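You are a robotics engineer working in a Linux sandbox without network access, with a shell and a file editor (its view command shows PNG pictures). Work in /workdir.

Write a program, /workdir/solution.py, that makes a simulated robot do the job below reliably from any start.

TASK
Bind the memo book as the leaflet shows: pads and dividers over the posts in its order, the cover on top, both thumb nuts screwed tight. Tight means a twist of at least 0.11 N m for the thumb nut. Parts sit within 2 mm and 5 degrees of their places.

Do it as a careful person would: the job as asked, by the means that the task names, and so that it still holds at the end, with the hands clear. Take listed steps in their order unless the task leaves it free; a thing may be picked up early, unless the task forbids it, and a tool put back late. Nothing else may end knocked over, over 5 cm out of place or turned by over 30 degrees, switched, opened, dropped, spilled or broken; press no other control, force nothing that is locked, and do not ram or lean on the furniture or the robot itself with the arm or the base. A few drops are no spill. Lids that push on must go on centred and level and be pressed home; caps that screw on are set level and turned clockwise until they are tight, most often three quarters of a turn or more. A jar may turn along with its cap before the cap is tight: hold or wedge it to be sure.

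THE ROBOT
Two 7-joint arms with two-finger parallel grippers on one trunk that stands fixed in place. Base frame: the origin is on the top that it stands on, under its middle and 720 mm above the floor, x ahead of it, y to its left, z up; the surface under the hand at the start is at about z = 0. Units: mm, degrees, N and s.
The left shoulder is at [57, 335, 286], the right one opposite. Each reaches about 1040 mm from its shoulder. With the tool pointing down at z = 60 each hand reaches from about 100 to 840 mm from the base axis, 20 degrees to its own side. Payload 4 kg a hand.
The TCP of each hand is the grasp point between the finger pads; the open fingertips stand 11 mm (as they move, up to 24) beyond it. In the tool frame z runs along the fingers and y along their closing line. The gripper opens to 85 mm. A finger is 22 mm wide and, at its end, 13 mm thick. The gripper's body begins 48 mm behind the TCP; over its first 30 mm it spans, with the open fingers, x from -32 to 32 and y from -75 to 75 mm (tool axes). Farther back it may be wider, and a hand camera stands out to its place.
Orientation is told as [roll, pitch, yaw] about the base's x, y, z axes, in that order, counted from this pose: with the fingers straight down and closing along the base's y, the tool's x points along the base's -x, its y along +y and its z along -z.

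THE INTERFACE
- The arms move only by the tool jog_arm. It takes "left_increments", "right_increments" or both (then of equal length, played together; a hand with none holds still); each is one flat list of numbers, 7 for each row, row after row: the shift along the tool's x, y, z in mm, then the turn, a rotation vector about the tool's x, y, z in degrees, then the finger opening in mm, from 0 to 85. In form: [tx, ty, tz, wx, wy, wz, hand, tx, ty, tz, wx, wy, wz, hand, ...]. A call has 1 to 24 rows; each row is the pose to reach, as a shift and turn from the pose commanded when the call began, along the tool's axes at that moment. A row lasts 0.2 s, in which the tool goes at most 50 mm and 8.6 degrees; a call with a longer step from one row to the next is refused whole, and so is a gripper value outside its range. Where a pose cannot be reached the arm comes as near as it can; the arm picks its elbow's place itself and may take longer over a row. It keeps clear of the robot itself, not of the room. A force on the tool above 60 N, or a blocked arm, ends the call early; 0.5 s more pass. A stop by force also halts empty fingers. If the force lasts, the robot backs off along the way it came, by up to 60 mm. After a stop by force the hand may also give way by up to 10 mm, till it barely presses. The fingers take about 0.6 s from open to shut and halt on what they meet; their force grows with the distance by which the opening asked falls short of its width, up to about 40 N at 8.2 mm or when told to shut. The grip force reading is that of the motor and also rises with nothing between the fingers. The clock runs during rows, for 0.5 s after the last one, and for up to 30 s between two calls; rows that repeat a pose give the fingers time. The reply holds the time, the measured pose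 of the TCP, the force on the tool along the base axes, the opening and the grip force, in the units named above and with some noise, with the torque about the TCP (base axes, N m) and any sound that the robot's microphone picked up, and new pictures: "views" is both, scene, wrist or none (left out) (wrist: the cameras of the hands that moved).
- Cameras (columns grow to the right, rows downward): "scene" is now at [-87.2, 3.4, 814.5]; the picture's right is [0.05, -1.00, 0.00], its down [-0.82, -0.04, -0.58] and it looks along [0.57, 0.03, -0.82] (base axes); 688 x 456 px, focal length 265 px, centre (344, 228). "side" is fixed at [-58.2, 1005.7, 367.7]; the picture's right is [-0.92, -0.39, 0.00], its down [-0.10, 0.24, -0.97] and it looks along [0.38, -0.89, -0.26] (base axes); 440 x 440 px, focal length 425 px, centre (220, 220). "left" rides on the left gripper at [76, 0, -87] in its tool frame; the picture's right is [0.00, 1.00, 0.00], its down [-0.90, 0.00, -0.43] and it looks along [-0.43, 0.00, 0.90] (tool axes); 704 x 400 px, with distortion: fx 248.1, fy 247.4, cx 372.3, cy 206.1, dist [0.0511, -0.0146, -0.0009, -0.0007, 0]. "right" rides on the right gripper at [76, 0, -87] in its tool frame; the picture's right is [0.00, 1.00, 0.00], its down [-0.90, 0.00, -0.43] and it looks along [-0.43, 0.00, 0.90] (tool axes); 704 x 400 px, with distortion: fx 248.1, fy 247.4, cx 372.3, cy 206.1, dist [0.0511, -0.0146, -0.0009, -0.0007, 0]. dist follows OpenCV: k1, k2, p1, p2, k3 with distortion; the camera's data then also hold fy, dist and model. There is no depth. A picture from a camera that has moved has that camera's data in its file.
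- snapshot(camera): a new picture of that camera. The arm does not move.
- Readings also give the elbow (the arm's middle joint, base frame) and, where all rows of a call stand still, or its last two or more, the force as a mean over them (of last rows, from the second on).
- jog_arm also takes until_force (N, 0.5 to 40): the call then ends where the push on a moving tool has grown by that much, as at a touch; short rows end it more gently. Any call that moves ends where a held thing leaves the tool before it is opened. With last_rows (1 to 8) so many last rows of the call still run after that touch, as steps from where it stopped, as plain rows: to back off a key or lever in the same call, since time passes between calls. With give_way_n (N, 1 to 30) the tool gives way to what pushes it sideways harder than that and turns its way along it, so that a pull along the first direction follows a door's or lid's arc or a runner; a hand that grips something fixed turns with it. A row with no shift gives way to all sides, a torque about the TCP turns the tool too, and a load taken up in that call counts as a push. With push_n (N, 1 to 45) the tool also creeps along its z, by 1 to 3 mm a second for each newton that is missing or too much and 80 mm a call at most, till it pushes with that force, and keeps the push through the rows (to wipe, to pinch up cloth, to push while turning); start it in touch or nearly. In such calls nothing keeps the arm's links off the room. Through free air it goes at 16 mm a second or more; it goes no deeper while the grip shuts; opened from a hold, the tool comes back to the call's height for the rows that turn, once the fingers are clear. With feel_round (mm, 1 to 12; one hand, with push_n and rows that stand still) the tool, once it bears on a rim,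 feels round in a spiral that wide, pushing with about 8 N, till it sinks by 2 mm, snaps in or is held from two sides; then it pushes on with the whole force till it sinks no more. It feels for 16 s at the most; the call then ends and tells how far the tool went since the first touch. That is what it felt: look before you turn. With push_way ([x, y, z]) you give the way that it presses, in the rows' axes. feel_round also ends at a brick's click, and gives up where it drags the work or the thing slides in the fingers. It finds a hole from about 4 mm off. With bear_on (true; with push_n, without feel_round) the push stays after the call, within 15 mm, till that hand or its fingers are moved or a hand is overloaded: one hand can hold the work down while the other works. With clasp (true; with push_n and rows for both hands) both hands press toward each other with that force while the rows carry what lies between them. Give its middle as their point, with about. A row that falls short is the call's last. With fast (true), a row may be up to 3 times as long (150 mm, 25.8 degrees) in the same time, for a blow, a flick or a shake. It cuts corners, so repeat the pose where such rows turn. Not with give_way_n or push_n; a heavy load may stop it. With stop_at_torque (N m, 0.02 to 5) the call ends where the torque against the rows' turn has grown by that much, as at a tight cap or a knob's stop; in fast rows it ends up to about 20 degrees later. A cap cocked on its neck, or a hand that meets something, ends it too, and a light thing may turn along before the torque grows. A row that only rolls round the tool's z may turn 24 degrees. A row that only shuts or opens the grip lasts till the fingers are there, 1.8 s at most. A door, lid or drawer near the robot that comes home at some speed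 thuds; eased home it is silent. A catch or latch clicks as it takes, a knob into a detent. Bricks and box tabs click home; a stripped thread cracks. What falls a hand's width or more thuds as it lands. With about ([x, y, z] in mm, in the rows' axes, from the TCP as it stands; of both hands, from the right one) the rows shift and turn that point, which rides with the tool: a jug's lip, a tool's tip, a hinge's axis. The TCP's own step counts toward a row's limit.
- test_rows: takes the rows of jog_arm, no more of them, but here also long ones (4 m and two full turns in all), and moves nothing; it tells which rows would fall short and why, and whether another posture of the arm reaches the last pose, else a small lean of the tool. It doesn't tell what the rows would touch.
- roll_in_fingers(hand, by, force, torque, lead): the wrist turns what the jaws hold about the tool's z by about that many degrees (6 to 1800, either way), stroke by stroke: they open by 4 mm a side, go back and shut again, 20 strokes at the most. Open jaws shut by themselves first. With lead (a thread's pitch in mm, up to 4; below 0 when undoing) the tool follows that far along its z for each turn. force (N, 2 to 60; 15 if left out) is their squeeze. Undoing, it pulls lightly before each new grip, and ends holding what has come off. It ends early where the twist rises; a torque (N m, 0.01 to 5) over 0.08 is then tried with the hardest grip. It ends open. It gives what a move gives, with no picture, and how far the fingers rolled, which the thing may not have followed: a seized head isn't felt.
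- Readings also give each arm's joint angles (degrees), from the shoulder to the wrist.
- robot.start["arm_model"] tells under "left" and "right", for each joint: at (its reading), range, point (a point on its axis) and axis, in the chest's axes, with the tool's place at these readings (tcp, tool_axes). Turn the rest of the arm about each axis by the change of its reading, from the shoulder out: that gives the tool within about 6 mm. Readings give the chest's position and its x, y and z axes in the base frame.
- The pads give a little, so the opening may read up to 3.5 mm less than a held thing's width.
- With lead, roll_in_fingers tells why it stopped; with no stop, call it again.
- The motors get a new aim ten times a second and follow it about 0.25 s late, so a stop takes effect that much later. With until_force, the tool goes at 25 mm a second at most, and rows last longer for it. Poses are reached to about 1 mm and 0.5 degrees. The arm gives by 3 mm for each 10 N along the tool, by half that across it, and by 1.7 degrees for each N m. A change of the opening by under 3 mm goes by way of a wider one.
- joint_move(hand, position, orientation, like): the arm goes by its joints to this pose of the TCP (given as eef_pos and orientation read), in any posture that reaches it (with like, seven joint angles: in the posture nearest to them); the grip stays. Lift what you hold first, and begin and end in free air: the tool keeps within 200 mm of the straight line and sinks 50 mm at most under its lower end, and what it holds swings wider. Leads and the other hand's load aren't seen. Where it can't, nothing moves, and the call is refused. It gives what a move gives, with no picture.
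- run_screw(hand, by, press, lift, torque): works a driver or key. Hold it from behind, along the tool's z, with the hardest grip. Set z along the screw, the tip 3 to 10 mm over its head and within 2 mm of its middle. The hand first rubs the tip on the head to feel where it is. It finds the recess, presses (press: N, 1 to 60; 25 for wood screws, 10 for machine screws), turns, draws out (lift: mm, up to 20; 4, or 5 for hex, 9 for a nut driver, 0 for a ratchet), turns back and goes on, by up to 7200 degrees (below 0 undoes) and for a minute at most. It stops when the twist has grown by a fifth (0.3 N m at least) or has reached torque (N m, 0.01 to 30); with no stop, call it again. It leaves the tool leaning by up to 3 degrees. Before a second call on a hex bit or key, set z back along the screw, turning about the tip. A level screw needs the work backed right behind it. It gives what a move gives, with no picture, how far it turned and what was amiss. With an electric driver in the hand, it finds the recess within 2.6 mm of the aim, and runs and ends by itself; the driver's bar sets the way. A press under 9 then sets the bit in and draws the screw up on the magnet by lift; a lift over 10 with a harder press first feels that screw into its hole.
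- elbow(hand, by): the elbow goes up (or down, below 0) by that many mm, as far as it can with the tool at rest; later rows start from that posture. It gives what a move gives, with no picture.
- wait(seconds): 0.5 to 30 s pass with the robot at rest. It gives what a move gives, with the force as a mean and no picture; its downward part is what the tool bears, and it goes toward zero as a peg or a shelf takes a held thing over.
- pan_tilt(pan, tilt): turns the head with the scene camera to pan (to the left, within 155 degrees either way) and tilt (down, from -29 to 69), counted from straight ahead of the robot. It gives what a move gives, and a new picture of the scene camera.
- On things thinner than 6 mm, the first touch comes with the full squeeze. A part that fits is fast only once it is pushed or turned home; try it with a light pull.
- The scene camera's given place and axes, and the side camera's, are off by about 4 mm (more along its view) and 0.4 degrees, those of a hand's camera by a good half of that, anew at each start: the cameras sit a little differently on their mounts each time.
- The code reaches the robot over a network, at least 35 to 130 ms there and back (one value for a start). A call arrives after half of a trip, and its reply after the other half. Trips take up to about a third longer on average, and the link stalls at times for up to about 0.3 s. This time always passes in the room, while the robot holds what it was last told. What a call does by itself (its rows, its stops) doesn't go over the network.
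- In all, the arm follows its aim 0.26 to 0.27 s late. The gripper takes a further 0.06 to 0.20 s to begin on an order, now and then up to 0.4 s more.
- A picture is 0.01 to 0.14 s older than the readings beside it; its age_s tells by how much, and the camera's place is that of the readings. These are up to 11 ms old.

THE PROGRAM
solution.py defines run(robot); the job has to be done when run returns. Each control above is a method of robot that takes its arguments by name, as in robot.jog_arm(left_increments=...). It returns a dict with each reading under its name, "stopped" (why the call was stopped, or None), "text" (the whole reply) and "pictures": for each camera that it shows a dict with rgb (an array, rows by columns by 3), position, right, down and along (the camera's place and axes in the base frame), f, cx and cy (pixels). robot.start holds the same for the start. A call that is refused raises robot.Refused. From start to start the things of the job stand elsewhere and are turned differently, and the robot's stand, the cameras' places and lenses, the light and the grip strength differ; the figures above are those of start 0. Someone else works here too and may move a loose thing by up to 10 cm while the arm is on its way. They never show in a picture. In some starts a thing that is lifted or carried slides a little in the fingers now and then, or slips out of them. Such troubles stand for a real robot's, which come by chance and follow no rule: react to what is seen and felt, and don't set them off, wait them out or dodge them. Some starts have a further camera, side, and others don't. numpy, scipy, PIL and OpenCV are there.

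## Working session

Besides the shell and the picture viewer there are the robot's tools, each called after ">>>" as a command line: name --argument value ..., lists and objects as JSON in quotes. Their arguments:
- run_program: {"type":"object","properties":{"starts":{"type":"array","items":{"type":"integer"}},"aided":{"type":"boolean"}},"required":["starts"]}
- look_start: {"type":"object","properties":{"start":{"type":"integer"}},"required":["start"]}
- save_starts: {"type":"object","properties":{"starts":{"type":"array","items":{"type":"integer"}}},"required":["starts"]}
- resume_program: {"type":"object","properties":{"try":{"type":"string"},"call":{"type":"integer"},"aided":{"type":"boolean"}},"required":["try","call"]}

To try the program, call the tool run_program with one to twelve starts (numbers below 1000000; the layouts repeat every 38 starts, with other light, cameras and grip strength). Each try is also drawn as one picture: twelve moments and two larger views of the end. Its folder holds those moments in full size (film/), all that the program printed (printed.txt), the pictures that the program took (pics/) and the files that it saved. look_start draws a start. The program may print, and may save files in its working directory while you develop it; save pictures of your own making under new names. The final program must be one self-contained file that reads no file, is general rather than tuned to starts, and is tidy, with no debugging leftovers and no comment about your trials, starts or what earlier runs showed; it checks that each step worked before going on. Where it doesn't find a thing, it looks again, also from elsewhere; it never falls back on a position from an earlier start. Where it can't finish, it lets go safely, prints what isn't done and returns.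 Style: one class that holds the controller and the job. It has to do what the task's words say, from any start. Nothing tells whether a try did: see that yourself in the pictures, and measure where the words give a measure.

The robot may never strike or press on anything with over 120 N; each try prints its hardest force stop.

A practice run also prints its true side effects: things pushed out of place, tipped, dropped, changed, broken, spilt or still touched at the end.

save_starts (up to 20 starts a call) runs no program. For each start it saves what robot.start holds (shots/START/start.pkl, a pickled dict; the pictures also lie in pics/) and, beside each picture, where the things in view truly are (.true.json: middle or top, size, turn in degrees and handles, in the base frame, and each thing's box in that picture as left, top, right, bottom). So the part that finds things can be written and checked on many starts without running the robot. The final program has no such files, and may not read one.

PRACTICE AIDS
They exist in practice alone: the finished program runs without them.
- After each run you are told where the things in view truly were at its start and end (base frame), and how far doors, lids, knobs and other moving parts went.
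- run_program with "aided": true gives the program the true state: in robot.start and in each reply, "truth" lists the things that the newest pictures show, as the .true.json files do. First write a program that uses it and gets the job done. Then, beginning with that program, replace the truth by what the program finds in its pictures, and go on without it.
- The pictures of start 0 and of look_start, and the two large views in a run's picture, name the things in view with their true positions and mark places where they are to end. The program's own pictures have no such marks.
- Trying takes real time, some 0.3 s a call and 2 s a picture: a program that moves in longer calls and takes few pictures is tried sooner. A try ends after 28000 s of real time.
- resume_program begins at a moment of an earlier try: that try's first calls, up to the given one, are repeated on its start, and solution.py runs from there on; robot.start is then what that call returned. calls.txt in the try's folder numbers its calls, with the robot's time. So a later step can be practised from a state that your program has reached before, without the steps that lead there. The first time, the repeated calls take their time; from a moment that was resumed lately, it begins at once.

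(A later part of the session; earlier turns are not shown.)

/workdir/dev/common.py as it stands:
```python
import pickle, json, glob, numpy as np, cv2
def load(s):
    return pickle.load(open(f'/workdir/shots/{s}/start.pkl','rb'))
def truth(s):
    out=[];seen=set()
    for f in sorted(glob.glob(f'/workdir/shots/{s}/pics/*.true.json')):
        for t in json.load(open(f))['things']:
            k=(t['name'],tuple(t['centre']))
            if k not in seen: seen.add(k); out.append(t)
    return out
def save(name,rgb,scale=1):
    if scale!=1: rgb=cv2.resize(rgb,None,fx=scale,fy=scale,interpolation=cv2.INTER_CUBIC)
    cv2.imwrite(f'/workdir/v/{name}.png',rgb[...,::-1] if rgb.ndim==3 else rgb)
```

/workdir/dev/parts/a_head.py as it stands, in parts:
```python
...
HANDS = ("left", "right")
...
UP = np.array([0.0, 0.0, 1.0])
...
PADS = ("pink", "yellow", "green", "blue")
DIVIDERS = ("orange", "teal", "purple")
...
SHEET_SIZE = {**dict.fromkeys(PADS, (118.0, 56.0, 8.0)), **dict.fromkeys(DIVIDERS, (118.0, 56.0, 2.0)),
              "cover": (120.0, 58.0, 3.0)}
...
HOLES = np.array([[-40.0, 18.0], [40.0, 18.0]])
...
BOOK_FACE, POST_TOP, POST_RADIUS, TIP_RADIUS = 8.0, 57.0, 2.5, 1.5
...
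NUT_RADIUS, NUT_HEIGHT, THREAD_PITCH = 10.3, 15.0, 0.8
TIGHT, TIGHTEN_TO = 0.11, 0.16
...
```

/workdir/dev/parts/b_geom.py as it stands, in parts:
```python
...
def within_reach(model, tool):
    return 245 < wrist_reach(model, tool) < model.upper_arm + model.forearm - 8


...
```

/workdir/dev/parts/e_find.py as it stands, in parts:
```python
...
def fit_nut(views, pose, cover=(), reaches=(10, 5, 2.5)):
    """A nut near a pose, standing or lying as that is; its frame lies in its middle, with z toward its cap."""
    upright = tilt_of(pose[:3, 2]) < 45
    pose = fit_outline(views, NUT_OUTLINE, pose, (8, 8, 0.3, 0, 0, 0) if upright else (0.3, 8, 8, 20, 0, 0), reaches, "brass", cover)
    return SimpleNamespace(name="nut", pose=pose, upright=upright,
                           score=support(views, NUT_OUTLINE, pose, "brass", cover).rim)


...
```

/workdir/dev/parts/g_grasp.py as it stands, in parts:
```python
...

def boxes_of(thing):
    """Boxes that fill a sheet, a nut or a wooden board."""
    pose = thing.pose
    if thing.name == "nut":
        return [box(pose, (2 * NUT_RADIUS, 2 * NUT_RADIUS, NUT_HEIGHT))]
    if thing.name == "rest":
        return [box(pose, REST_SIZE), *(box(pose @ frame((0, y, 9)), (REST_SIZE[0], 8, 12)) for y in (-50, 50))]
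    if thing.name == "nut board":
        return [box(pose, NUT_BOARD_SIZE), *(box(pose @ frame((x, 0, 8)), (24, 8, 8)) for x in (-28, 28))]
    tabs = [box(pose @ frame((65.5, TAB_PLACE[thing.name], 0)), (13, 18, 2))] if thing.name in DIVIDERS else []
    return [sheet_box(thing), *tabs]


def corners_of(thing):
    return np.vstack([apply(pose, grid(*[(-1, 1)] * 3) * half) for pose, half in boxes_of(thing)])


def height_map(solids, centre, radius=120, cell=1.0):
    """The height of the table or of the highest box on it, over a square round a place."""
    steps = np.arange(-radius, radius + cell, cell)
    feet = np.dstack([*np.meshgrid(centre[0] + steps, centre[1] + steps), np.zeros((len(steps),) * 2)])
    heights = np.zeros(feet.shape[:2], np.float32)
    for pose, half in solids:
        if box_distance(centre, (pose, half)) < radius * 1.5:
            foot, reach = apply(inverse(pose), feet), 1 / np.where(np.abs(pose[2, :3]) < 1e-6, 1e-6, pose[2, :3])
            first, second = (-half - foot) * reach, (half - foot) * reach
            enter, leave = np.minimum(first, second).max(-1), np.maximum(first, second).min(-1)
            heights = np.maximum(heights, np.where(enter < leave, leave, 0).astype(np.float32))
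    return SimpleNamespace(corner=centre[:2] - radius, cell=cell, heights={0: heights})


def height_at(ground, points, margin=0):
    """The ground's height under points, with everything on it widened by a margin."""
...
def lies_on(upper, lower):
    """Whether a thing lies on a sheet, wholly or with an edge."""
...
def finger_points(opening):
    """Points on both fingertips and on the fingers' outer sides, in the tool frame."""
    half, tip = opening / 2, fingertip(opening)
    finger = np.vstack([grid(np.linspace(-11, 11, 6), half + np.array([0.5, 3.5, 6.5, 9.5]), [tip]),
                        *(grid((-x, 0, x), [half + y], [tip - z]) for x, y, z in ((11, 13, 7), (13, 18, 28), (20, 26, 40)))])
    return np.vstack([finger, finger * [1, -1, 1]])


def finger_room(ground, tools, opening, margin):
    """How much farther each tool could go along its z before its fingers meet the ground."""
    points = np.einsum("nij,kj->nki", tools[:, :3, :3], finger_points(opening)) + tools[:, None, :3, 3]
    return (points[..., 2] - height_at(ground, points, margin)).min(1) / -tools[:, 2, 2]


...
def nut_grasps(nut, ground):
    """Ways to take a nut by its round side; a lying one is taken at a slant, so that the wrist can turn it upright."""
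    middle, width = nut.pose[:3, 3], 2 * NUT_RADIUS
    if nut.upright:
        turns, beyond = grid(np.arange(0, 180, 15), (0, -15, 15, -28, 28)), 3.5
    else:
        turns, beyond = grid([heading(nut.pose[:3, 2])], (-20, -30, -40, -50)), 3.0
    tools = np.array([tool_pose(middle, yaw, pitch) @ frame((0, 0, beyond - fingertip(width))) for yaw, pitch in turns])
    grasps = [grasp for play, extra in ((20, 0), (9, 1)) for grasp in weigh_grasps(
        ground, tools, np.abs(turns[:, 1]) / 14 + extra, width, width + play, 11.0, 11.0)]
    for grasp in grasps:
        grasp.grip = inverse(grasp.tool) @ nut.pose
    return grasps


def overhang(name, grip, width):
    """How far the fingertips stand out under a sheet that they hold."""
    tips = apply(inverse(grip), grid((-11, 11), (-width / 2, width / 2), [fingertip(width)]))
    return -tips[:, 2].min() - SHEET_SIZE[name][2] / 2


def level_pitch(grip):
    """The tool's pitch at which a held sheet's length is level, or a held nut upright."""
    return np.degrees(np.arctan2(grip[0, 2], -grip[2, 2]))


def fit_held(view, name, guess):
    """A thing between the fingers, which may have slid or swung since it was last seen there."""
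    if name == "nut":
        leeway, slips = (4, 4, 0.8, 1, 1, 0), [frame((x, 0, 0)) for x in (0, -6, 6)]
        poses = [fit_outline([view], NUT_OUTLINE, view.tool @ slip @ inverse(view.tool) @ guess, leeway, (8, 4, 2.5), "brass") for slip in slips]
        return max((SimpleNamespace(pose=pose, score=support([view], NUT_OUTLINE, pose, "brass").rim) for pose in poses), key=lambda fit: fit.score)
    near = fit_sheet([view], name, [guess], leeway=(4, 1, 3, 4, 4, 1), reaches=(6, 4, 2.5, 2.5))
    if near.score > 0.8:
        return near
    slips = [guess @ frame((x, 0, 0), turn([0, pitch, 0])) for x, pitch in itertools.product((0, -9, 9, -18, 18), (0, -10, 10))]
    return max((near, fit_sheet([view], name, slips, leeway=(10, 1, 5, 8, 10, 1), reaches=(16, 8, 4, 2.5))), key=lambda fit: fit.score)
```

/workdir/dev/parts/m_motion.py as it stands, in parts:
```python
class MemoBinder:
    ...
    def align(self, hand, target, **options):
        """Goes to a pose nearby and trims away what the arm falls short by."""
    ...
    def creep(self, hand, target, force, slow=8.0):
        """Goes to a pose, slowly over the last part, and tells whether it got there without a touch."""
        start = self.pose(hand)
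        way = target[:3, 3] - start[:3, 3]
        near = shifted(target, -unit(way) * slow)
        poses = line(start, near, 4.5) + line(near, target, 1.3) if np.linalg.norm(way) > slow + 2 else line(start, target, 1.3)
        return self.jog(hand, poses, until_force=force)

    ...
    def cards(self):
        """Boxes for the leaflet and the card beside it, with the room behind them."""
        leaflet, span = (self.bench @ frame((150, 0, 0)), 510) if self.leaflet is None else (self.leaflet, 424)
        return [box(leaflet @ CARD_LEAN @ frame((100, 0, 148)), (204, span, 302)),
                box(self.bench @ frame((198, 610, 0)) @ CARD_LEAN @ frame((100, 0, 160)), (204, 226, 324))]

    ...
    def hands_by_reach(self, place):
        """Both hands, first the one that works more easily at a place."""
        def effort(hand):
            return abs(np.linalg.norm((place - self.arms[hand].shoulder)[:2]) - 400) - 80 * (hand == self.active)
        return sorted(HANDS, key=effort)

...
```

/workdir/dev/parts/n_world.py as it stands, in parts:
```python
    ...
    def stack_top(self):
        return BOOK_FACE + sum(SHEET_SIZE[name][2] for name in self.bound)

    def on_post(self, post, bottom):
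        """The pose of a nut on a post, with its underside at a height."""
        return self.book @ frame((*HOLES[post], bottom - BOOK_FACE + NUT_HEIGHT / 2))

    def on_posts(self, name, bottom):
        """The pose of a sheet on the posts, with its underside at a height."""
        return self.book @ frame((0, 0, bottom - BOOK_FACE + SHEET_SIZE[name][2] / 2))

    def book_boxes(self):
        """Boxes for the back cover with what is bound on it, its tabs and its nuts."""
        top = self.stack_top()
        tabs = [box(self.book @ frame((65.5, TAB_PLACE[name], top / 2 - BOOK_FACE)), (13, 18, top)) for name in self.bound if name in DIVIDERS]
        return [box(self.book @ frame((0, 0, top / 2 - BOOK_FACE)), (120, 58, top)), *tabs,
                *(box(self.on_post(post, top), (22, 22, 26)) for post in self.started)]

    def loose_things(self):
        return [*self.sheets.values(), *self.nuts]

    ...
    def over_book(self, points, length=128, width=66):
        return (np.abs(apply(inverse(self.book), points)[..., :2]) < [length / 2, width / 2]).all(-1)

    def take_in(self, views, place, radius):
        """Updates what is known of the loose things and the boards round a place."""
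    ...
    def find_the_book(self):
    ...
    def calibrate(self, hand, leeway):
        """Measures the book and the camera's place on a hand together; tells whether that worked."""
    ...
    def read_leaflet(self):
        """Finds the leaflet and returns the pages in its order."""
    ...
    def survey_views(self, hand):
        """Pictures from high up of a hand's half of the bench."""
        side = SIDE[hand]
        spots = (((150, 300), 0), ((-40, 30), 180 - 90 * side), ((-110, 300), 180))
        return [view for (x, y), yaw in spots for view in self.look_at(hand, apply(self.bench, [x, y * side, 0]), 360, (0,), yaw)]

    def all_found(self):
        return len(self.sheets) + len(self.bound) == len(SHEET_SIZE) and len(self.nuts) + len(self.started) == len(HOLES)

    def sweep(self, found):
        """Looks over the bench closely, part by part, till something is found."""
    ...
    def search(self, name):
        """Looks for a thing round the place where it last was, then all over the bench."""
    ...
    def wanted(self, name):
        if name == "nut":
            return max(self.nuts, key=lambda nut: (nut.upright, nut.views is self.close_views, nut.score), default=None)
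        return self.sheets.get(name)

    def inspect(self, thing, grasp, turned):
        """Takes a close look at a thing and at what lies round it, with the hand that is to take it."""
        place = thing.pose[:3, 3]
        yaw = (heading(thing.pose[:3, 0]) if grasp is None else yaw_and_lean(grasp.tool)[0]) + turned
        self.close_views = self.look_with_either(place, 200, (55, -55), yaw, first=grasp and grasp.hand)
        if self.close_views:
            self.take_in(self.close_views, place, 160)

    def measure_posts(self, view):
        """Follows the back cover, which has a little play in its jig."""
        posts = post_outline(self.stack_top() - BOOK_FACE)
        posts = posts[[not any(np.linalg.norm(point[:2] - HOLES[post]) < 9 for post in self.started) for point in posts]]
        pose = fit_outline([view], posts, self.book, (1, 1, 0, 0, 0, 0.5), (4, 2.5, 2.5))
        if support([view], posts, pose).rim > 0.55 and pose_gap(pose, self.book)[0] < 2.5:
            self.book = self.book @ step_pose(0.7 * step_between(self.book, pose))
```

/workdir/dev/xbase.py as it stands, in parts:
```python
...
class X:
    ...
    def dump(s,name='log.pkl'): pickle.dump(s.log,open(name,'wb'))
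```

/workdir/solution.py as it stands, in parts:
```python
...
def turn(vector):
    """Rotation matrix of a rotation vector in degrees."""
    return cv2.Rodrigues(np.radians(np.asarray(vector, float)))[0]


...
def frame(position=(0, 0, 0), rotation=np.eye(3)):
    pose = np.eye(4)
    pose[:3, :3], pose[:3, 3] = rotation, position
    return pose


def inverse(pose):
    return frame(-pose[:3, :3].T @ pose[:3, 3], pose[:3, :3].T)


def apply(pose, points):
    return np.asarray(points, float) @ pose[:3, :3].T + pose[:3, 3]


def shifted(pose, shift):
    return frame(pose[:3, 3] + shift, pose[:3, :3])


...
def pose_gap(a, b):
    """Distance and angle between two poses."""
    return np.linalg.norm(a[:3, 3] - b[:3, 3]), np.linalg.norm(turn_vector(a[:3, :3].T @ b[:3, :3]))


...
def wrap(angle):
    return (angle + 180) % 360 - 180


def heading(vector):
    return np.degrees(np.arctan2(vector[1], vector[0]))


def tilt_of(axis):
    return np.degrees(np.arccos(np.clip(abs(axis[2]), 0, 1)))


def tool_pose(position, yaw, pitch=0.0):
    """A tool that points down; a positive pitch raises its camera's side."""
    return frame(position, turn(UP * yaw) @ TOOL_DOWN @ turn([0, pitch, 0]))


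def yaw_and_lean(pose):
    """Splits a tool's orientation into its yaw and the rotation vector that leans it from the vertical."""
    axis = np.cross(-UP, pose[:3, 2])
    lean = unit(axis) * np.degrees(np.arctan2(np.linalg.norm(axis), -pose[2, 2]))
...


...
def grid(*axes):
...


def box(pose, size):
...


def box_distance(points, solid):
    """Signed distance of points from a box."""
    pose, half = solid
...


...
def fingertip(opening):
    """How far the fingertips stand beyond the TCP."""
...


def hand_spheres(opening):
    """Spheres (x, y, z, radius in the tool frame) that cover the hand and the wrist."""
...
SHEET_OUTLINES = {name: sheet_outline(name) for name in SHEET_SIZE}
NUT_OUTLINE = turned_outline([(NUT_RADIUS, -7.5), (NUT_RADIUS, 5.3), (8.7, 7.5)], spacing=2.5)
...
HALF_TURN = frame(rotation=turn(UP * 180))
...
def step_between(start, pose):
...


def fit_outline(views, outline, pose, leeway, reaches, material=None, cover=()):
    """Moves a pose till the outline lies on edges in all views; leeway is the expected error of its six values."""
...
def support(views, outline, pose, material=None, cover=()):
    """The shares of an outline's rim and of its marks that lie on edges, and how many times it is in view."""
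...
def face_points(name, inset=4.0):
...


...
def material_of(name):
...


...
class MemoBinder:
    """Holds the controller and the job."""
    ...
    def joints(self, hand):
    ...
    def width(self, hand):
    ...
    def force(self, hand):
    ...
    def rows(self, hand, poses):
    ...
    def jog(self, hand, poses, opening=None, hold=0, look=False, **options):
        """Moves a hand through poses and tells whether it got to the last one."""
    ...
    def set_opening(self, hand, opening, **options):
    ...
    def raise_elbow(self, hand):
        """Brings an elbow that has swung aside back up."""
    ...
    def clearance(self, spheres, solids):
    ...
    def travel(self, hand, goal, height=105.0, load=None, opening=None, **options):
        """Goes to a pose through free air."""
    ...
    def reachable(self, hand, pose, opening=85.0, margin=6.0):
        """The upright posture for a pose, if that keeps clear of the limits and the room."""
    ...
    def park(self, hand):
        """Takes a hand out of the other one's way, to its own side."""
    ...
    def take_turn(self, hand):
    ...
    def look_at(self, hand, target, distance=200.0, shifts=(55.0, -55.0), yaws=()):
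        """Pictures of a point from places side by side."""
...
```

```bash
cd /workdir/dev/parts; sed -i 's/(-20, -30, -40, -50)), 3.0/(20, 30, 40, 50)), 3.0/' g_grasp.py
cat >> a_head.py <<'EOF'
EOF
cat > o_pick.py <<'EOF'

    # ------------------------------------------------------------------------------------- choosing the next grasp

    def seat_for(self, name, grip, width, ground):
        """The lowest height to which the fingers can take a sheet on the posts."""
        seat = self.stack_top() + max(0.4, overhang(name, grip, width) + 0.7)
        tool = self.on_posts(name, seat) @ inverse(grip)
        return seat + max(0.0, 0.7 - min(finger_room(ground, tool[None], gap, 1)[0] for gap in (width, width + 10)))

    def screwing_pose(self, hand, post, height):
        """The upright tool over a post, with the wrist in the middle of its range."""
        place = apply(self.book, [*HOLES[post], height - BOOK_FACE])
        return tool_pose(place, heading(place - self.arms[hand].shoulder) + 180)

    def free_post(self):
        return next(post for post in range(len(HOLES)) if post not in self.started)

    def fits_book(self, hand, name, grip, width, ground, slack=0.0):
        """Whether a hand can bring a thing to its place in the book as it holds it."""
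        if name == "nut":
            return tilt_of(grip[:3, 2]) < 3 + 2 * slack and self.reachable(hand, self.screwing_pose(hand, self.free_post(), 75), 40)
        low, high = (self.on_posts(name, bottom) @ inverse(grip) for bottom in (self.stack_top(), POST_TOP + 20))
        return within_reach(self.arms[hand], low) and abs(inverse(grip)[0, 3]) < 40 + 4 * slack and tilt_of(low[:3, 2]) < 24 + 2 * slack \
            and self.seat_for(name, grip, width, ground) < min(POST_TOP - 5.5, self.stack_top() + 9) + slack \
            and self.reachable(hand, low, width + 10) and self.reachable(hand, high, width)

    def ground_at_book(self, but=()):
        return height_map(self.solids(but, book=False), self.book[:3, 3])

    def grasps(self, thing, for_book, without=None, hands=HANDS):
        """For each hand and each way round, the best grasp that it can reach; the cheapest first."""
        solids, at_book = self.solids((thing, without)), self.ground_at_book((thing, without))
        plans = (nut_grasps if thing.name == "nut" else sheet_grasps)(thing, height_map(solids, thing.pose[:3, 3]))
        for plan in plans:
            plan.cost += 2.5 * sum(same_grasp(plan.tool, miss) for miss in self.misses)
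        plans.sort(key=lambda plan: plan.cost)
        options = []
        for hand, flip in itertools.product(hands, (np.eye(4), HALF_TURN)):
            best, yaw = None, yaw_and_lean(self.pose(hand))[0]
            for plan in itertools.islice((plan for plan in plans if within_reach(self.arms[hand], plan.tool)), 400):
                if best and plan.cost >= best.cost:
                    break
                grasp = SimpleNamespace(**{**vars(plan), "hand": hand, "tool": plan.tool @ flip, "grip": flip @ plan.grip})
                grasp.cost += abs(wrap(yaw_and_lean(grasp.tool)[0] - yaw)) / 400 + abs(level_pitch(grasp.grip) - setting_pitch(grasp.grip)) / 5
                if for_book and not self.fits_book(hand, thing.name, grasp.grip, grasp.width, at_book):
                    grasp.cost += 3.5
                if (not best or grasp.cost < best.cost) and self.reachable(hand, grasp.tool, grasp.opening) \
                        and self.reachable(hand, grasp.tool @ HOVER) and clearance([grasp.tool], HAND_BODY, [TABLE, *solids]) > 5:
                    best = grasp
            if best:
                best.cost += 0.4 * self.hands_by_reach(thing.pose[:3, 3]).index(hand)
                options.append(best)
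        return sorted(options, key=lambda grasp: grasp.cost)

    def hinders_binding(self, thing):
        points = apply(thing.pose, face_points(thing.name, 0)) if thing.name != "nut" else corners_of(thing)
        return (self.over_book(points, 146, 62) | self.over_book(points, 50, 90)).any()

    def next_move(self, wanted):
        """What to take next and how: the wanted thing, or what has to be put aside for its sake."""
        thing = next((other for other in self.loose_things() if self.hinders_binding(other)), wanted)
        for _ in range(4):
            above = [other for other in self.loose_things() if other is not thing and thing.name != "nut" and lies_on(other, thing)]
            thing = max(above, key=lambda other: other.pose[2, 3], default=thing)
        move = SimpleNamespace(thing=thing, for_book=thing is wanted, grasps=self.grasps(thing, thing is wanted))
        cost = move.grasps[0].cost if move.grasps else 30.0
        for other in self.loose_things() if cost > 5.5 else ():
            if other is not thing and gap_between(other, thing) < 24 and (other.name == "nut" or not any(
                    lies_on(upper, other) for upper in self.loose_things() if upper is not other)):
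                aside, then = self.grasps(other, False), self.grasps(thing, thing is wanted, without=other)
                if aside and then and max(aside[0].cost, then[0].cost) + 2 < cost:
                    move, cost = SimpleNamespace(thing=other, for_book=False, grasps=aside), max(aside[0].cost, then[0].cost)
        return move

    def prepare_move(self, name):
        """The next move toward binding a thing, once what it takes has been seen from close by."""
        self.close_views, inspected = [], []
        for _ in range(12):
            if self.wanted(name) is None:
                self.search(name)
            if self.wanted(name) is None:
                raise RuntimeError(f"the {title(name)} was not found")
            self.last_places[name] = self.wanted(name).pose[:3, 3]
            move = self.next_move(self.wanted(name))
            again = inspected.count(move.thing.name)
            if move.thing.views is self.close_views and (move.thing.score > 0.7 and move.grasps or again > 1):
                return move
            self.inspect(move.thing, move.grasps[0] if move.grasps else None, 90 * again)
            inspected.append(move.thing.name)
        raise RuntimeError(f"the {title(name)} could not be seen clearly")

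    # ---------------------------------------------------------------------------------- taking up and putting down

    def still_there(self, thing, view):
        """Checks in a last picture that a thing lies where it did, and refines its pose."""
        cover = self.cards() + self.book_boxes()
        if thing.name == "nut":
            fresh = fit_nut([view], thing.pose, cover)
            refined = fit_nut([view, *thing.views], fresh.pose, cover, (2.5,)).pose
        else:
            fresh = fit_sheet([view], thing.name, [thing.pose], cover, (4, 4, 3, 3, 3, 3), (9, 5, 2.5, 2.5))
            refined = fit_outline([view, *thing.views], SHEET_OUTLINES[thing.name], fresh.pose, (3, 3, 4, 4, 4, 3), (4, 2.5),
                                  material_of(thing.name), cover)
        if fresh.score < 0.6 * thing.score or np.linalg.norm((fresh.pose - thing.pose)[:2, 3]) > 4:
            return False
        thing.pose = refined
        return True

    def reach_down(self, grasp):
        """Lowers the open fingers round a thing, feeling for the ground beside a thin one; tells whether they got there."""
        def deeper(by):
            return grasp.tool @ frame((0, 0, by))

        hand, room = grasp.hand, min(grasp.room_open, grasp.room_shut)
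        feel = room < 0.01 and grasp.bite < 4.5 and grasp.room_open < 6
        if not self.align(hand, deeper(-32), opening=grasp.opening):
            return False
        if self.creep(hand, deeper(grasp.room_open + 3 if feel else min(0, room - 1)), 3.5, 10):
            return not feel or self.move(hand, deeper(1.5), hold=1)
        depth = (inverse(grasp.tool) @ self.pose(hand))[2, 3]
        if depth < (grasp.room_open if feel else 1) - 4.5:
            return False
        recoil = grasp.room_open if feel else fingertip(grasp.width) - fingertip(grasp.opening)
        return self.move(hand, deeper(depth - recoil + 1), hold=1)

    def pick(self, move):
        """Takes a thing up and tells whether it is in the hand then."""
        thing = move.thing
        for grasp in move.grasps:
            self.take_turn(grasp.hand)
            if self.travel(grasp.hand, grasp.tool @ HOVER, opening=85, look=True):
                break
        else:
            self.misses += [grasp.tool for grasp in move.grasps]
            return False
        hand = grasp.hand
        if not self.still_there(thing, self.view(hand)):
            return False
        grasp = next(iter(self.grasps(thing, move.for_book, hands=[hand])), None)
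        if grasp is None or not self.travel(hand, grasp.tool @ HOVER, height=0):
            return False
        if self.reach_down(grasp) and self.set_opening(hand, grasp.width - 9) and -4 < self.width(hand) - width_of(thing.name) < 5:
            grip = inverse(self.pose(hand)) @ grasp.tool @ grasp.grip
            self.held = SimpleNamespace(hand=hand, name=thing.name, thing=thing, width=self.width(hand), grip=shifted(grip, [0, -grip[1, 3], 0]))
            self.sheets.pop(thing.name, None)
            self.nuts = [nut for nut in self.nuts if nut is not thing]
            start = self.pose(hand)
            if self.creep(hand, shifted(start, UP * 20), 15, 0):
                self.move(hand, shifted(start, UP * 72), 15, hold=1, look=True)
            if self.still_held():
                return True
        else:
            self.set_opening(hand, grasp.opening)
            self.move(hand, self.pose(hand) @ HOVER, 15)
        self.misses.append(grasp.tool)
        return False

    def held_pose(self):
        return self.pose(self.held.hand) @ self.held.grip

    def held_bottom(self):
        """The height of the middle of the held thing's underside."""
        return self.held_pose()[2, 3] - (NUT_HEIGHT if self.held.name == "nut" else SHEET_SIZE[self.held.name][2]) / 2

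    def still_held(self):
        """Feels whether the thing is still in the fingers, and looks how it sits there now."""
        held, view = self.held, self.view(self.held.hand)
        self.last_places[held.name] = self.held_pose()[:3, 3]
        if self.width(held.hand) < held.width - 4.5:
            self.held = None
            return False
        fit = fit_held(view, held.name, self.held_pose())
        if fit.score > 0.5:
            held.grip = inverse(view.tool) @ fit.pose
        return True

    def carry(self, goal):
        """Takes the held thing to a tool pose, just over the posts' height; tells whether it got there."""
        held = self.held
        load = np.array([(*apply(held.grip, [x, 0, 0]), 30) for x in ((0,) if held.name == "nut" else (-40, 0, 45))])
        self.raise_elbow(held.hand)
        arrived = self.travel(held.hand, goal, POST_TOP + 8 + hanging_depth(held, self.pose(held.hand)), load, look=True)
        return self.still_held() and arrived

    def let_go(self):
        held, self.held = self.held, None
        self.set_opening(held.hand, held.width + 11)
        self.move(held.hand, self.pose(held.hand) @ frame((0, 0, -25)), 8)

    def free_places(self):
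        """Yields tool poses that set the held thing on a bare part of the table from which it can be bound later."""
        held, here = self.held, self.pose(self.held.hand)
        ground = height_map(self.solids() + self.room(), self.bench[:3, 3], 540, 5.0)
        needed = grid(*(np.arange(-half, half + 1, 10) for half in ((40, 40) if held.name == "nut" else (70, 50))), [0])
        shoulders = [self.arms[hand].shoulder for hand in HANDS if self.reachable(hand, self.screwing_pose(hand, 0, 75), 40)]
        spots = apply(self.bench, grid(np.arange(-260, 200, 20), np.arange(-460, 461, 20), [0]))
        spots = spots[[spot[0] > 130 and any(285 < np.linalg.norm((spot - shoulder)[:2]) < 680 for shoulder in shoulders) for spot in spots]]
        yaw, options = yaw_and_lean(here)[0], []
        for turned in range(-90, 90, 30):
            free = height_at(ground, spots[:, None] + needed @ turn(UP * (yaw + turned)).T, 10).max(1) == 0
            options += [(np.linalg.norm(spot - here[:3, 3]) + 0.5 * np.linalg.norm(spot - self.bench[:3, 3]) + abs(turned), turned, tuple(spot))
                        for spot in spots[free]]
        for _, turned, spot in sorted(options):
            tool = tool_pose((0, 0, 0), yaw + turned, setting_pitch(held.grip))
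            tool = shifted(tool, spot - (tool @ held.grip)[:3, 3] * [1, 1, 0] + UP * hanging_depth(held, tool))
            if self.reachable(held.hand, tool, held.width + 11) and self.reachable(held.hand, shifted(tool, UP * 60), held.width):
                yield tool

    def set_down(self):
        """Lays the held thing on the table; where no free place can be reached, on what is under it."""
        held = self.held
        for tool in itertools.islice(self.free_places(), 0, 60, 10):
            if self.carry(shifted(tool, UP * 60)) or self.held is None:
                break
        if self.held is None:
            return
        here = self.pose(held.hand)
        self.creep(held.hand, shifted(here, -UP * (here[2, 3] - hanging_depth(held, here) + 3)), 3, 11)
        place, along = self.held_pose()[:3, 3] * [1, 1, 0], heading(self.held_pose()[:3, 0])
        self.let_go()
        self.last_places[held.name] = place
        thing = SimpleNamespace(**{**vars(held.thing), "views": None, "upright": True})
        if held.name == "nut":
            thing.pose = frame(place + UP * NUT_HEIGHT / 2)
            self.nuts.append(thing)
        else:
            thing.pose = frame(place + UP * SHEET_SIZE[held.name][2] / 2, turn(UP * along))
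            thing.fits = {material_of(held.name): SimpleNamespace(name=held.name, pose=thing.pose, score=thing.score)}
            self.sheets[held.name] = thing
EOF
cat > p_job.py <<'EOF'

    # ----------------------------------------------------------------------------------------------------- binding

    def ready_for_book(self):
        held = self.held
        return self.fits_book(held.hand, held.name, held.grip, held.width, self.ground_at_book(), slack=1.5)

    def slide_down(self, seat):
        """Lowers the held sheet over the posts, easing it sideways where it rubs; tells whether it is on them."""
        hand = self.held.hand
        for _ in range(3):
            before = self.held_bottom()
            if before > POST_TOP - 5:
                self.creep(hand, shifted(self.pose(hand), UP * (max(seat, POST_TOP - 7) - before)), 4.5, 20)
            if self.held_bottom() < POST_TOP - 5:
                self.creep(hand, shifted(self.pose(hand), UP * (seat - self.held_bottom())), 4.5, 4)
            if self.held_bottom() < seat + 1.5 or self.held_bottom() > before - 0.7:
                break
            self.move(hand, shifted(self.pose(hand), np.clip(0.25 * self.force(hand), -0.7, 0.7) * [1, 1, 0]))
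        return self.held_bottom() < max(seat + 1.5, POST_TOP - 7)

    def thread(self):
        """Puts the held sheet over the posts and tells whether it lies in its place then."""
        held = self.held

        def tool_at(bottom):
            return self.on_posts(held.name, bottom) @ inverse(held.grip)

        for x, y in ((0, 0), (0, 0), (1.6, 0), (-1.6, 0), (0, 1.6), (0, -1.6)):
            if not self.carry(tool_at(POST_TOP + 20)) or not self.ready_for_book():
                break
            self.align(held.hand, shifted(tool_at(POST_TOP + 3.5), [x, y, 0]))
            if self.slide_down(self.seat_for(held.name, held.grip, held.width, self.ground_at_book())):
                self.let_go()
                break
            self.move(held.hand, shifted(self.pose(held.hand), UP * 15), 5)
        if self.held is not None:
            self.set_down()
            return False
        return self.over_book(self.last_places[held.name], 200, 140) and self.lies_bound(held.hand, held.name)

    def look_at_book(self, hand):
        yaw = 90 if np.sin(np.radians(yaw_and_lean(self.pose(hand))[0])) > 0 else -90
        return self.look_at(hand, self.book[:3, 3] + UP * self.stack_top(), 185, (0,), yaw)

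    def feel_height(self, hand, spot, expected, force):
        """Presses the shut fingertips on a spot of the book and tells how high that lies."""
        self.set_opening(hand, 0)
        place, yaw = apply(self.book, [*spot, 0]) * [1, 1, 0], yaw_and_lean(self.pose(hand))[0]
        for turned, pitch in itertools.product((0, 180), (0, 12, -12)):
            tool = tool_pose(place + UP * (expected + 11 * abs(np.sin(np.radians(pitch)))), yaw + turned, pitch) @ frame((0, 0, -fingertip(0)))
            above = shifted(tool, UP * (POST_TOP + 18 - expected))
            if self.reachable(hand, tool, 0) and self.travel(hand, above):
                self.align(hand, above)
                self.creep(hand, shifted(tool, -UP * 4), force, 12)
                height = expected + self.pose(hand)[2, 3] - tool[2, 3]
                self.move(hand, above, 15)
                return height
        return np.inf

    def lies_bound(self, hand, name):
        """Checks that a sheet lies flat on the stack with both posts through it, and presses it home if it hangs high."""
        home, height = self.on_posts(name, self.stack_top()), SHEET_SIZE[name][2]
        for pressed in (False, True):
            views = self.look_at_book(hand)
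            if not views:
                return False
            fit = fit_sheet(views, name, [shifted(home, UP * z) for z in (0, 6, 14)], (), (2, 2, 5, 4, 4, 2), (9, 5, 2.5, 2.5))
            off = step_between(home, fit.pose)
            if fit.score < 0.45 or np.linalg.norm(off[:2]) > 3.5 or abs(off[5]) > 4:
                return False
            if pressed or off[2] < 2 and np.linalg.norm(off[3:5]) < 3:
                break
            if self.feel_height(hand, (0, HOLES[0, 1] - 4), self.stack_top() + height, 10) > self.stack_top() + height + 2:
                return False
        self.bound.append(name)
        self.measure_posts(views[0])
        return True

    def start_nut(self):
        """Sets the held nut level on a free post and turns it on; tells whether it stays there."""
        held, post = self.held, self.free_post()

        def tool_at(bottom):
            tool = self.screwing_pose(held.hand, post, 0)
            return shifted(tool, (self.on_post(post, bottom) - tool @ held.grip)[:3, 3])

        for x, y in ((0, 0), (0, 0), (1.3, 0), (-1.3, 0), (0, 1.3), (0, -1.3)):
            if not self.carry(tool_at(POST_TOP + 16)):
                break
            self.align(held.hand, shifted(tool_at(POST_TOP + 3), [x, y, 0]))
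            self.creep(held.hand, shifted(self.pose(held.hand), -UP * 11), 3, 20)
            self.jog(held.hand, [self.pose(held.hand)], hold=5, push_n=4)
            if self.width(held.hand) > held.width - 4.5 and self.held_bottom() < POST_TOP - 1.8:
                self.held = None
                self.roll(held.hand, 360)
                return self.sits_on_post(held.hand, post)
            self.move(held.hand, shifted(self.pose(held.hand), UP * 15), 5)
        if self.held is not None:
            self.set_down()
        return False

    def roll(self, hand, by):
        """Turns the nut between a hand's fingers clockwise and tells whether it took the full twist."""
        reply = self.call("roll_in_fingers", hand=hand, by=by, force=15, torque=TIGHTEN_TO, lead=THREAD_PITCH)
        self.opening[hand] = 34.0
        return "rose to the torque" in (reply["stopped"] or "")

    def sits_on_post(self, hand, post):
        self.move(hand, shifted(self.pose(hand), UP * 30), 10)
        views, home = self.look_at_book(hand), self.on_post(post, self.stack_top() + 2)
        if not views:
            return False
        pose = fit_outline(views, NUT_OUTLINE, home, (1.5, 1.5, 3, 0, 0, 0), (7, 4, 2.5), "brass")
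        if support(views, NUT_OUTLINE, pose, "brass").rim < 0.5 or pose_gap(pose, home)[0] > 6:
            return False
        self.started.append(post)
        return True

    def tighten(self, hand, post):
        """Turns a nut till it takes the full twist twice over and bears on the cover."""
        height, took = self.stack_top() + 4 + fingertip(2 * NUT_RADIUS), 0
        if not self.travel(hand, self.screwing_pose(hand, post, height + 28), opening=34):
            return False
        for call in range(7):
            self.align(hand, self.screwing_pose(hand, post, height + max(0.0, 3 - 1.6 * call) * (not took)))
            took = took + 1 if self.roll(hand, 60 if took else 720) else 0
            if took == 2:
                break
        self.move(hand, shifted(self.pose(hand), UP * 30), 10)
        top = self.stack_top() + NUT_HEIGHT
        return took == 2 and self.feel_height(hand, HOLES[post], top, 3) < top + 1.5

    def bring(self, name, fit_on):
        """Fetches a thing, clearing the way to it, till fit_on has put it in its place."""
        for _ in range(14):
            move = self.prepare_move(name)
            if not self.pick(move):
                continue
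            if not (move.for_book and self.ready_for_book()):
                self.set_down()
            elif fit_on():
                return
        raise RuntimeError(f"the {title(name)} could not be put on")

    # ----------------------------------------------------------------------------------------------------- the job

    def get_to_know_the_bench(self):
        """Finds the book, the leaflet and the parts, and returns the sheets in the order in which they go on."""
        self.find_the_book()
        views, order, measured = [], None, False
        for hand in self.hands_by_reach(self.book[:3, 3])[::-1]:
            measured |= self.calibrate(hand, (0.7, 0.7, 0, 0, 0, 0.5) if measured else (9, 9, 0, 0, 0, 3))
            order = order or self.read_leaflet()
            views += self.survey_views(hand)
        if not measured:
            raise RuntimeError("the posts could not be measured")
        self.take_in(views, self.bench[:3, 3], 480)
        self.sweep(self.all_found)
        return [*order, "cover"]

    def bind_book(self):
        for name in self.get_to_know_the_bench():
            self.bring(name, self.thread)
        for _ in HOLES:
            self.bring("nut", self.start_nut)
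            if self.tighten(self.active, self.started[-1]):
                self.tight.append(self.started[-1])

    def run(self):
        trouble = "a nut did not come tight"
        try:
            self.bind_book()
        except RuntimeError as error:
            trouble = str(error)
        if self.held is not None:
            self.set_down()
        for hand in HANDS:
            self.park(hand)
        left = [title(name) for name in SHEET_SIZE if name not in self.bound] + ["thumb nut"] * (len(HOLES) - len(self.tight))
        print(f"Not done: {trouble}. Still to be bound or tightened: {', '.join(left)}." if left
              else f"The book is bound in the leaflet's order, and both nuts took {TIGHTEN_TO} N m.")


def run(robot):
    MemoBinder(robot).run()
EOF
python - <<'EOF'
s=open('g_grasp.py').read()
s=s.replace('''def boxes_of(thing):''','''HOVER = frame((0, 0, -75))
HAND_BODY = hand_spheres(0)[6:]
TABLE = box(frame((0, 0, -50)), (4000, 4000, 100))


def title(name):
    return {"cover": "front cover", "nut": "thumb nut"}.get(name) or f"{name} {'pad' if name in PADS else 'divider'}"


def width_of(name):
    return 2 * NUT_RADIUS if name == "nut" else SHEET_SIZE[name][1]


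def boxes_of(thing):''')
s=s.replace('''def height_map(''','''def gap_between(first, second):
    return min(box_distance(corners_of(one), solid).min() for one, other in ((first, second), (second, first)) for solid in boxes_of(other))


def height_map(''')
s=s.replace('''def fit_held(''','''def setting_pitch(grip):
    """As near to that as the table lets the hand and its camera come."""
    return float(np.clip(level_pitch(grip), -35, 55))


def hanging_depth(held, tool):
    """How far the fingertips or the held thing reach below the TCP."""
    corners = corners_of(SimpleNamespace(name=held.name, pose=tool @ held.grip))
    return tool[2, 3] - np.vstack([corners, apply(tool, finger_points(held.width))])[:, 2].min()


def same_grasp(first, second):
    return np.linalg.norm((first - second)[:3, 3]) < 11 and abs(first[:3, 1] @ second[:3, 1]) > 0.97


def fit_held(''')
open('g_grasp.py','w').write(s)
EOF
cd ..; cat > trace.py <<'EOF'


# ======================= development tracing =======================
import os, re, sys, time, pickle, traceback, functools
_log = open('log.txt', 'w', buffering=1); _depth = [0]; _views = []; _B = [None]; _truth = {}
np.set_printoptions(linewidth=200, suppress=True)
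def L(*a): print(f"{_B[0].state['t']:6.1f} " + ' ' * _depth[0], *a, file=_log)
def _p(P): return f"({P[0,3]:.1f},{P[1,3]:.1f},{P[2,3]:.1f} y{heading(P[:3,0]):.0f} t{tilt_of(P[:3,2]):.1f})"
def _t(P):
    y, l = yaw_and_lean(P); return f"<{P[0,3]:.1f},{P[1,3]:.1f},{P[2,3]:.1f} y{y:.0f} t{np.linalg.norm(l):.0f}>"
def _kind(n): return {'cover': 'front cover', 'nut': 'thumb nut'}.get(n) or ('punched note pad' if n in PADS else 'tab divider')
def _err(n, P):
    c = [t for t in _truth.get('now', []) if t['name'] == _kind(n)]
    if not c: return ''
    q = apply(P, [6.5 if n in DIVIDERS else 0, 0, 0]); t = min(c, key=lambda t: np.linalg.norm(q - t['centre']))
    return f" err{(q - t['centre']).round(1)}y{0 if n == 'nut' else wrap(heading(P[:3,0]) - t['yaw']):.0f}t{tilt_of(P[:3,2]) - t['tilt']:.0f}"
def _s(x):
    if isinstance(x, np.ndarray): return _t(x) if x.shape == (4, 4) else str(x.round(1)) if x.size < 8 else 'arr'
    if isinstance(x, float): return f'{x:.1f}'
    if isinstance(x, SimpleNamespace):
        if hasattr(x, 'rgb'): return 'view'
        if hasattr(x, 'grasps'): return f"move[{x.thing.name}{_p(x.thing.pose)} s{x.thing.score:.2f} book={x.for_book} {[g.hand[0] + f'{g.cost:.1f}' for g in x.grasps]}]"
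        if hasattr(x, 'bite'): return f"grasp[{x.hand[0]}{_t(x.tool)} c{x.cost:.1f} u{inverse(x.grip)[0,3]:.0f} p{level_pitch(x.grip):.0f} r{np.degrees(np.arcsin(x.grip[1,2])):.0f} o{x.opening:.0f} b{x.bite:.1f} rm{x.room_shut:.1f}/{x.room_open:.1f}]"
        if hasattr(x, 'pose'): return f"{getattr(x, 'name', '')}{_p(x.pose)} s{getattr(x, 'score', 0):.2f}"
        return 'ns'
    if isinstance(x, list): return f'{len(x)}items' if x and not isinstance(x[0], str) else str(x)
    return getattr(x, '__name__', None) or str(x)
def _trace(name, enter=True, after=None, quiet=None):
    f = getattr(MemoBinder, name)
    def g(self, *a, **k):
        if enter: L(name, *[_s(x) for x in a]); _depth[0] += 1
        try: r = f(self, *a, **k)
        finally: _depth[0] -= enter
        if not (quiet and quiet(r)): L('=' + name, *([] if enter else [_s(x) for x in a]), '->', _s(r), after(self, *a) if after else '')
        return r
    g.__name__ = name; setattr(MemoBinder, name, g)
def _hand(b, h=None, *a):
    h = h if isinstance(h, str) else b.active
    return f"{_t(b.pose(h))} F{b.force(h)} w{b.width(h)}"
def _world(b, views, place, radius):
    return ' '.join(f"{t.name}{_p(t.pose)}s{t.score:.2f}{_err(t.name, t.pose) if radius < 300 else ''}" for t in b.loose_things() + (b.boards if radius > 300 else []) if setattr(t, 'score', getattr(t, 'score', 0)) or radius > 300 or t.views is views) + (f" missing {[n for n in SHEET_SIZE if n not in b.sheets and n not in b.bound]} nuts{len(b.nuts)}" if not b.all_found() else '')
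for n in ('bring', 'search', 'sweep', 'pick', 'thread', 'set_down', 'start_nut', 'tighten', 'lies_bound'): _trace(n, quiet=lambda r: r is None)
_trace('calibrate', False, lambda b, h, l: f"{_p(b.book)} mount{b.mounts[h][:3,3].round(1)}")
_trace('read_leaflet', False, lambda b: _p(b.leaflet))
_trace('take_in', False, _world)
_trace('reach_down', True, _hand); _trace('creep', False, _hand); _trace('set_opening', False, _hand); _trace('roll', False, _hand)
_trace('still_there', False, lambda b, t, v: _err(t.name, t.pose))
_trace('still_held', False, lambda b: f"grip{b.held.grip[:3,3].round(1)} p{level_pitch(b.held.grip):.1f} r{np.degrees(np.arcsin(b.held.grip[1,2])):.1f} fit{_fit[0]:.2f}{_err(b.held.name, b.held_pose())}" if b.held else _hand(b))
_trace('slide_down', False, lambda b, s: f"bottom {b.held_bottom():.1f}")
_trace('feel_height', False); _trace('sits_on_post', False); _trace('measure_posts', False, lambda b, v: _p(b.book))
_trace('ready_for_book', False, quiet=lambda r: r)
_trace('travel', False, lambda b, h, *a: f"{_hand(b, h)} q{b.joints(h).round()}", quiet=lambda r: r)
_trace('look_at', False, quiet=lambda r: r)
_fit = [0]; _fh = fit_held
def fit_held(*a):
    r = _fh(*a); _fit[0] = r.score; return r
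_fs = fit_sheet
def fit_sheet(*a, **k):
    r = _fs(*a, **k)
    if sys._getframe(1).f_code.co_name in ('lies_bound', 'still_there'): L(' fit', _s(r), _err(r.name, r.pose))
    return r
_call = MemoBinder.call
def _call2(self, control, **k):
    r = _call(self, control, **k); _truth['calls'] = _truth.get('calls', 0) + 1
    if r.get('truth'): _truth['now'] = r['truth']
    if r['stopped'] and 'changed by as much' not in r['stopped']: L('!', control, r['stopped'][:150], r['text'][:150] if r['stopped'] == 'refused' else '', r.get('fingers rolled', ''))
    for key in r:
        if 'sound' in key or 'heard' in key: L('!!', key, r[key])
    return r
MemoBinder.call = _call2
_ra = MemoBinder.robot_agrees
def _ra2(self, hand, poses):
    picked = [poses[i] for i in np.unique(np.linspace(0, len(poses) - 1, 24).round().astype(int))]
    try: t = self.robot.test_rows(**self.rows(hand, picked))["text"]
    except self.robot.Refused as e: t = 'would fall short ' + str(e)
    if 'would fall short' in t: L('disagree', _t(self.pose(hand)), _t(poses[-1]), t[:170])
    return 'would fall short' not in t
MemoBinder.robot_agrees = _ra2
_vw = MemoBinder.view
def _vw2(self, camera):
    v = _vw(self, camera)
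    _views.append(dict(t=self.state['t'], by=sys._getframe(1).f_code.co_name, png=cv2.imencode('.png', v.rgb)[1], truth=self.state.get('truth'),
                       held=self.held and (self.held.name, self.held.grip.copy()), book=self.book, bound=list(self.bound),
                       **{k: getattr(v, k) for k in ('lens', 'camera', 'dist', 'tool', 'mount', 'opening')}))
    return v
MemoBinder.view = _vw2
_worlds = []; _nm = MemoBinder.next_move
def _nm2(self, wanted):
    strip = lambda t: SimpleNamespace(**{k: v for k, v in vars(t).items() if k not in ('views', 'fits')})
    _worlds.append(dict(t=self.state['t'], wanted=wanted.name, sheets={n: strip(t) for n, t in self.sheets.items()}, nuts=[strip(t) for t in self.nuts], boards=[strip(t) for t in self.boards],
                        state={k: v for k, v in self.state.items() if k not in ('pictures', 'truth')},
                        **{k: pickle.loads(pickle.dumps(getattr(self, k))) for k in ('book', 'bench', 'leaflet', 'bound', 'started', 'misses', 'arms', 'mounts', 'active')}))
    t0 = time.process_time(); r = _nm(self, wanted); L('next', _s(r), f'{time.process_time() - t0:.1f}s'); return r
MemoBinder.next_move = _nm2
def run(robot):
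    t0 = time.time(); b = _B[0] = MemoBinder(robot)
    try: b.run()
    except Exception: L(traceback.format_exc()); print(traceback.format_exc()[-400:])
    finally:
        L(f"END bound {len(b.bound)} tight {len(b.tight)} real {time.time() - t0:.0f} cpu {time.process_time():.0f} pics {len(_views)}")
        pickle.dump((_views, _worlds), open('trace.pkl', 'wb'))
EOF
cat > mk.sh <<'EOF'
#!/bin/bash
cd /workdir; cat dev/parts/*.py > solution.py
[ "$1" = final ] || cat dev/trace.py >> solution.py
python -m py_compile solution.py && (python -m pyflakes solution.py 2>/dev/null | head); wc -l solution.py
EOF
chmod +x mk.sh; ./mk.sh
```

```text
1979 solution.py
```

>>> run_program --starts '[4]' --aided true

```text
start 4: the program ran to its end; ended at 828 s after 460 calls; force stops 0; side effects: none; picture: runs/010_start4/film.png
truly, at the start (base frame, mm): punched note pad middle [153.0, -70.0, 4.0], turned 153.0 degrees; tab divider middle [215.0, 103.0, 19.0], turned -93.0 degrees; punched note pad middle [241.0, -400.0, 4.0], turned -178.0 degrees; tab divider middle [400.0, -551.0, 19.0], turned -98.0 degrees; punched note pad middle [54.0, 144.0, 8.0], turned 129.0 degrees; tab divider middle [228.0, -525.0, 19.0], turned -98.0 degrees; punched note pad middle [393.0, -356.0, 4.0], turned 46.0 degrees; front cover middle [446.0, 122.0, 12.0], turned -83.0 degrees; thumb nut middle [192.0, -162.0, 8.0], turned -97.0 degrees; thumb nut middle [289.0, -101.0, 8.0], turned 51.0 degrees; page rest middle [358.0, -538.0, 9.0], turned -98.0 degrees; page rest middle [259.0, 108.0, 9.0], turned -93.0 degrees; nut board middle [400.0, -220.0, 8.0], turned -90.0 degrees; back cover middle [290.0, -220.0, 31.0], turned -90.0 degrees; leaflet middle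 [607.0, -220.0, 118.0], turned -90.0 degrees; pen end knob middle [300.0, 325.0, 19.0], turned -90.0 degrees
truly, at the end (base frame, mm): punched note pad middle [290.0, -219.0, 12.0], turned -90.0 degrees; tab divider middle [290.0, -226.0, 17.0], turned -90.0 degrees; punched note pad middle [291.0, -219.0, 22.0], turned -90.0 degrees; tab divider middle [291.0, -225.0, 27.0], turned -90.0 degrees; punched note pad middle [291.0, -219.0, 31.0], turned -90.0 degrees; tab divider middle [291.0, -226.0, 36.0], turned -90.0 degrees; punched note pad middle [291.0, -219.0, 41.0], turned -90.0 degrees; front cover middle [469.0, 120.0, 2.0], turned -91.0 degrees; thumb nut middle [192.0, -162.0, 8.0], turned -97.0 degrees; thumb nut middle [289.0, -101.0, 8.0], turned 51.0 degrees; round bead middle [350.0, 375.0, 19.0], turned -90.0 degrees; pen end knob middle [300.0, 325.0, 19.0], turned -90.0 degrees; spacer bead middle [300.0, 375.0, 16.0], turned -90.0 degrees; bead board middle [300.0, 350.0, 10.0], turned -90.0 degrees; beehive bead middle [250.0, 325.0, 22.0], turned -90.0 degrees; round bead middle [250.0, 375.0, 19.0], turned -90.0 degrees
Not done: the front cover could not be put on. Still to be bound or tightened: front cover, thumb nut, thumb nut.
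```

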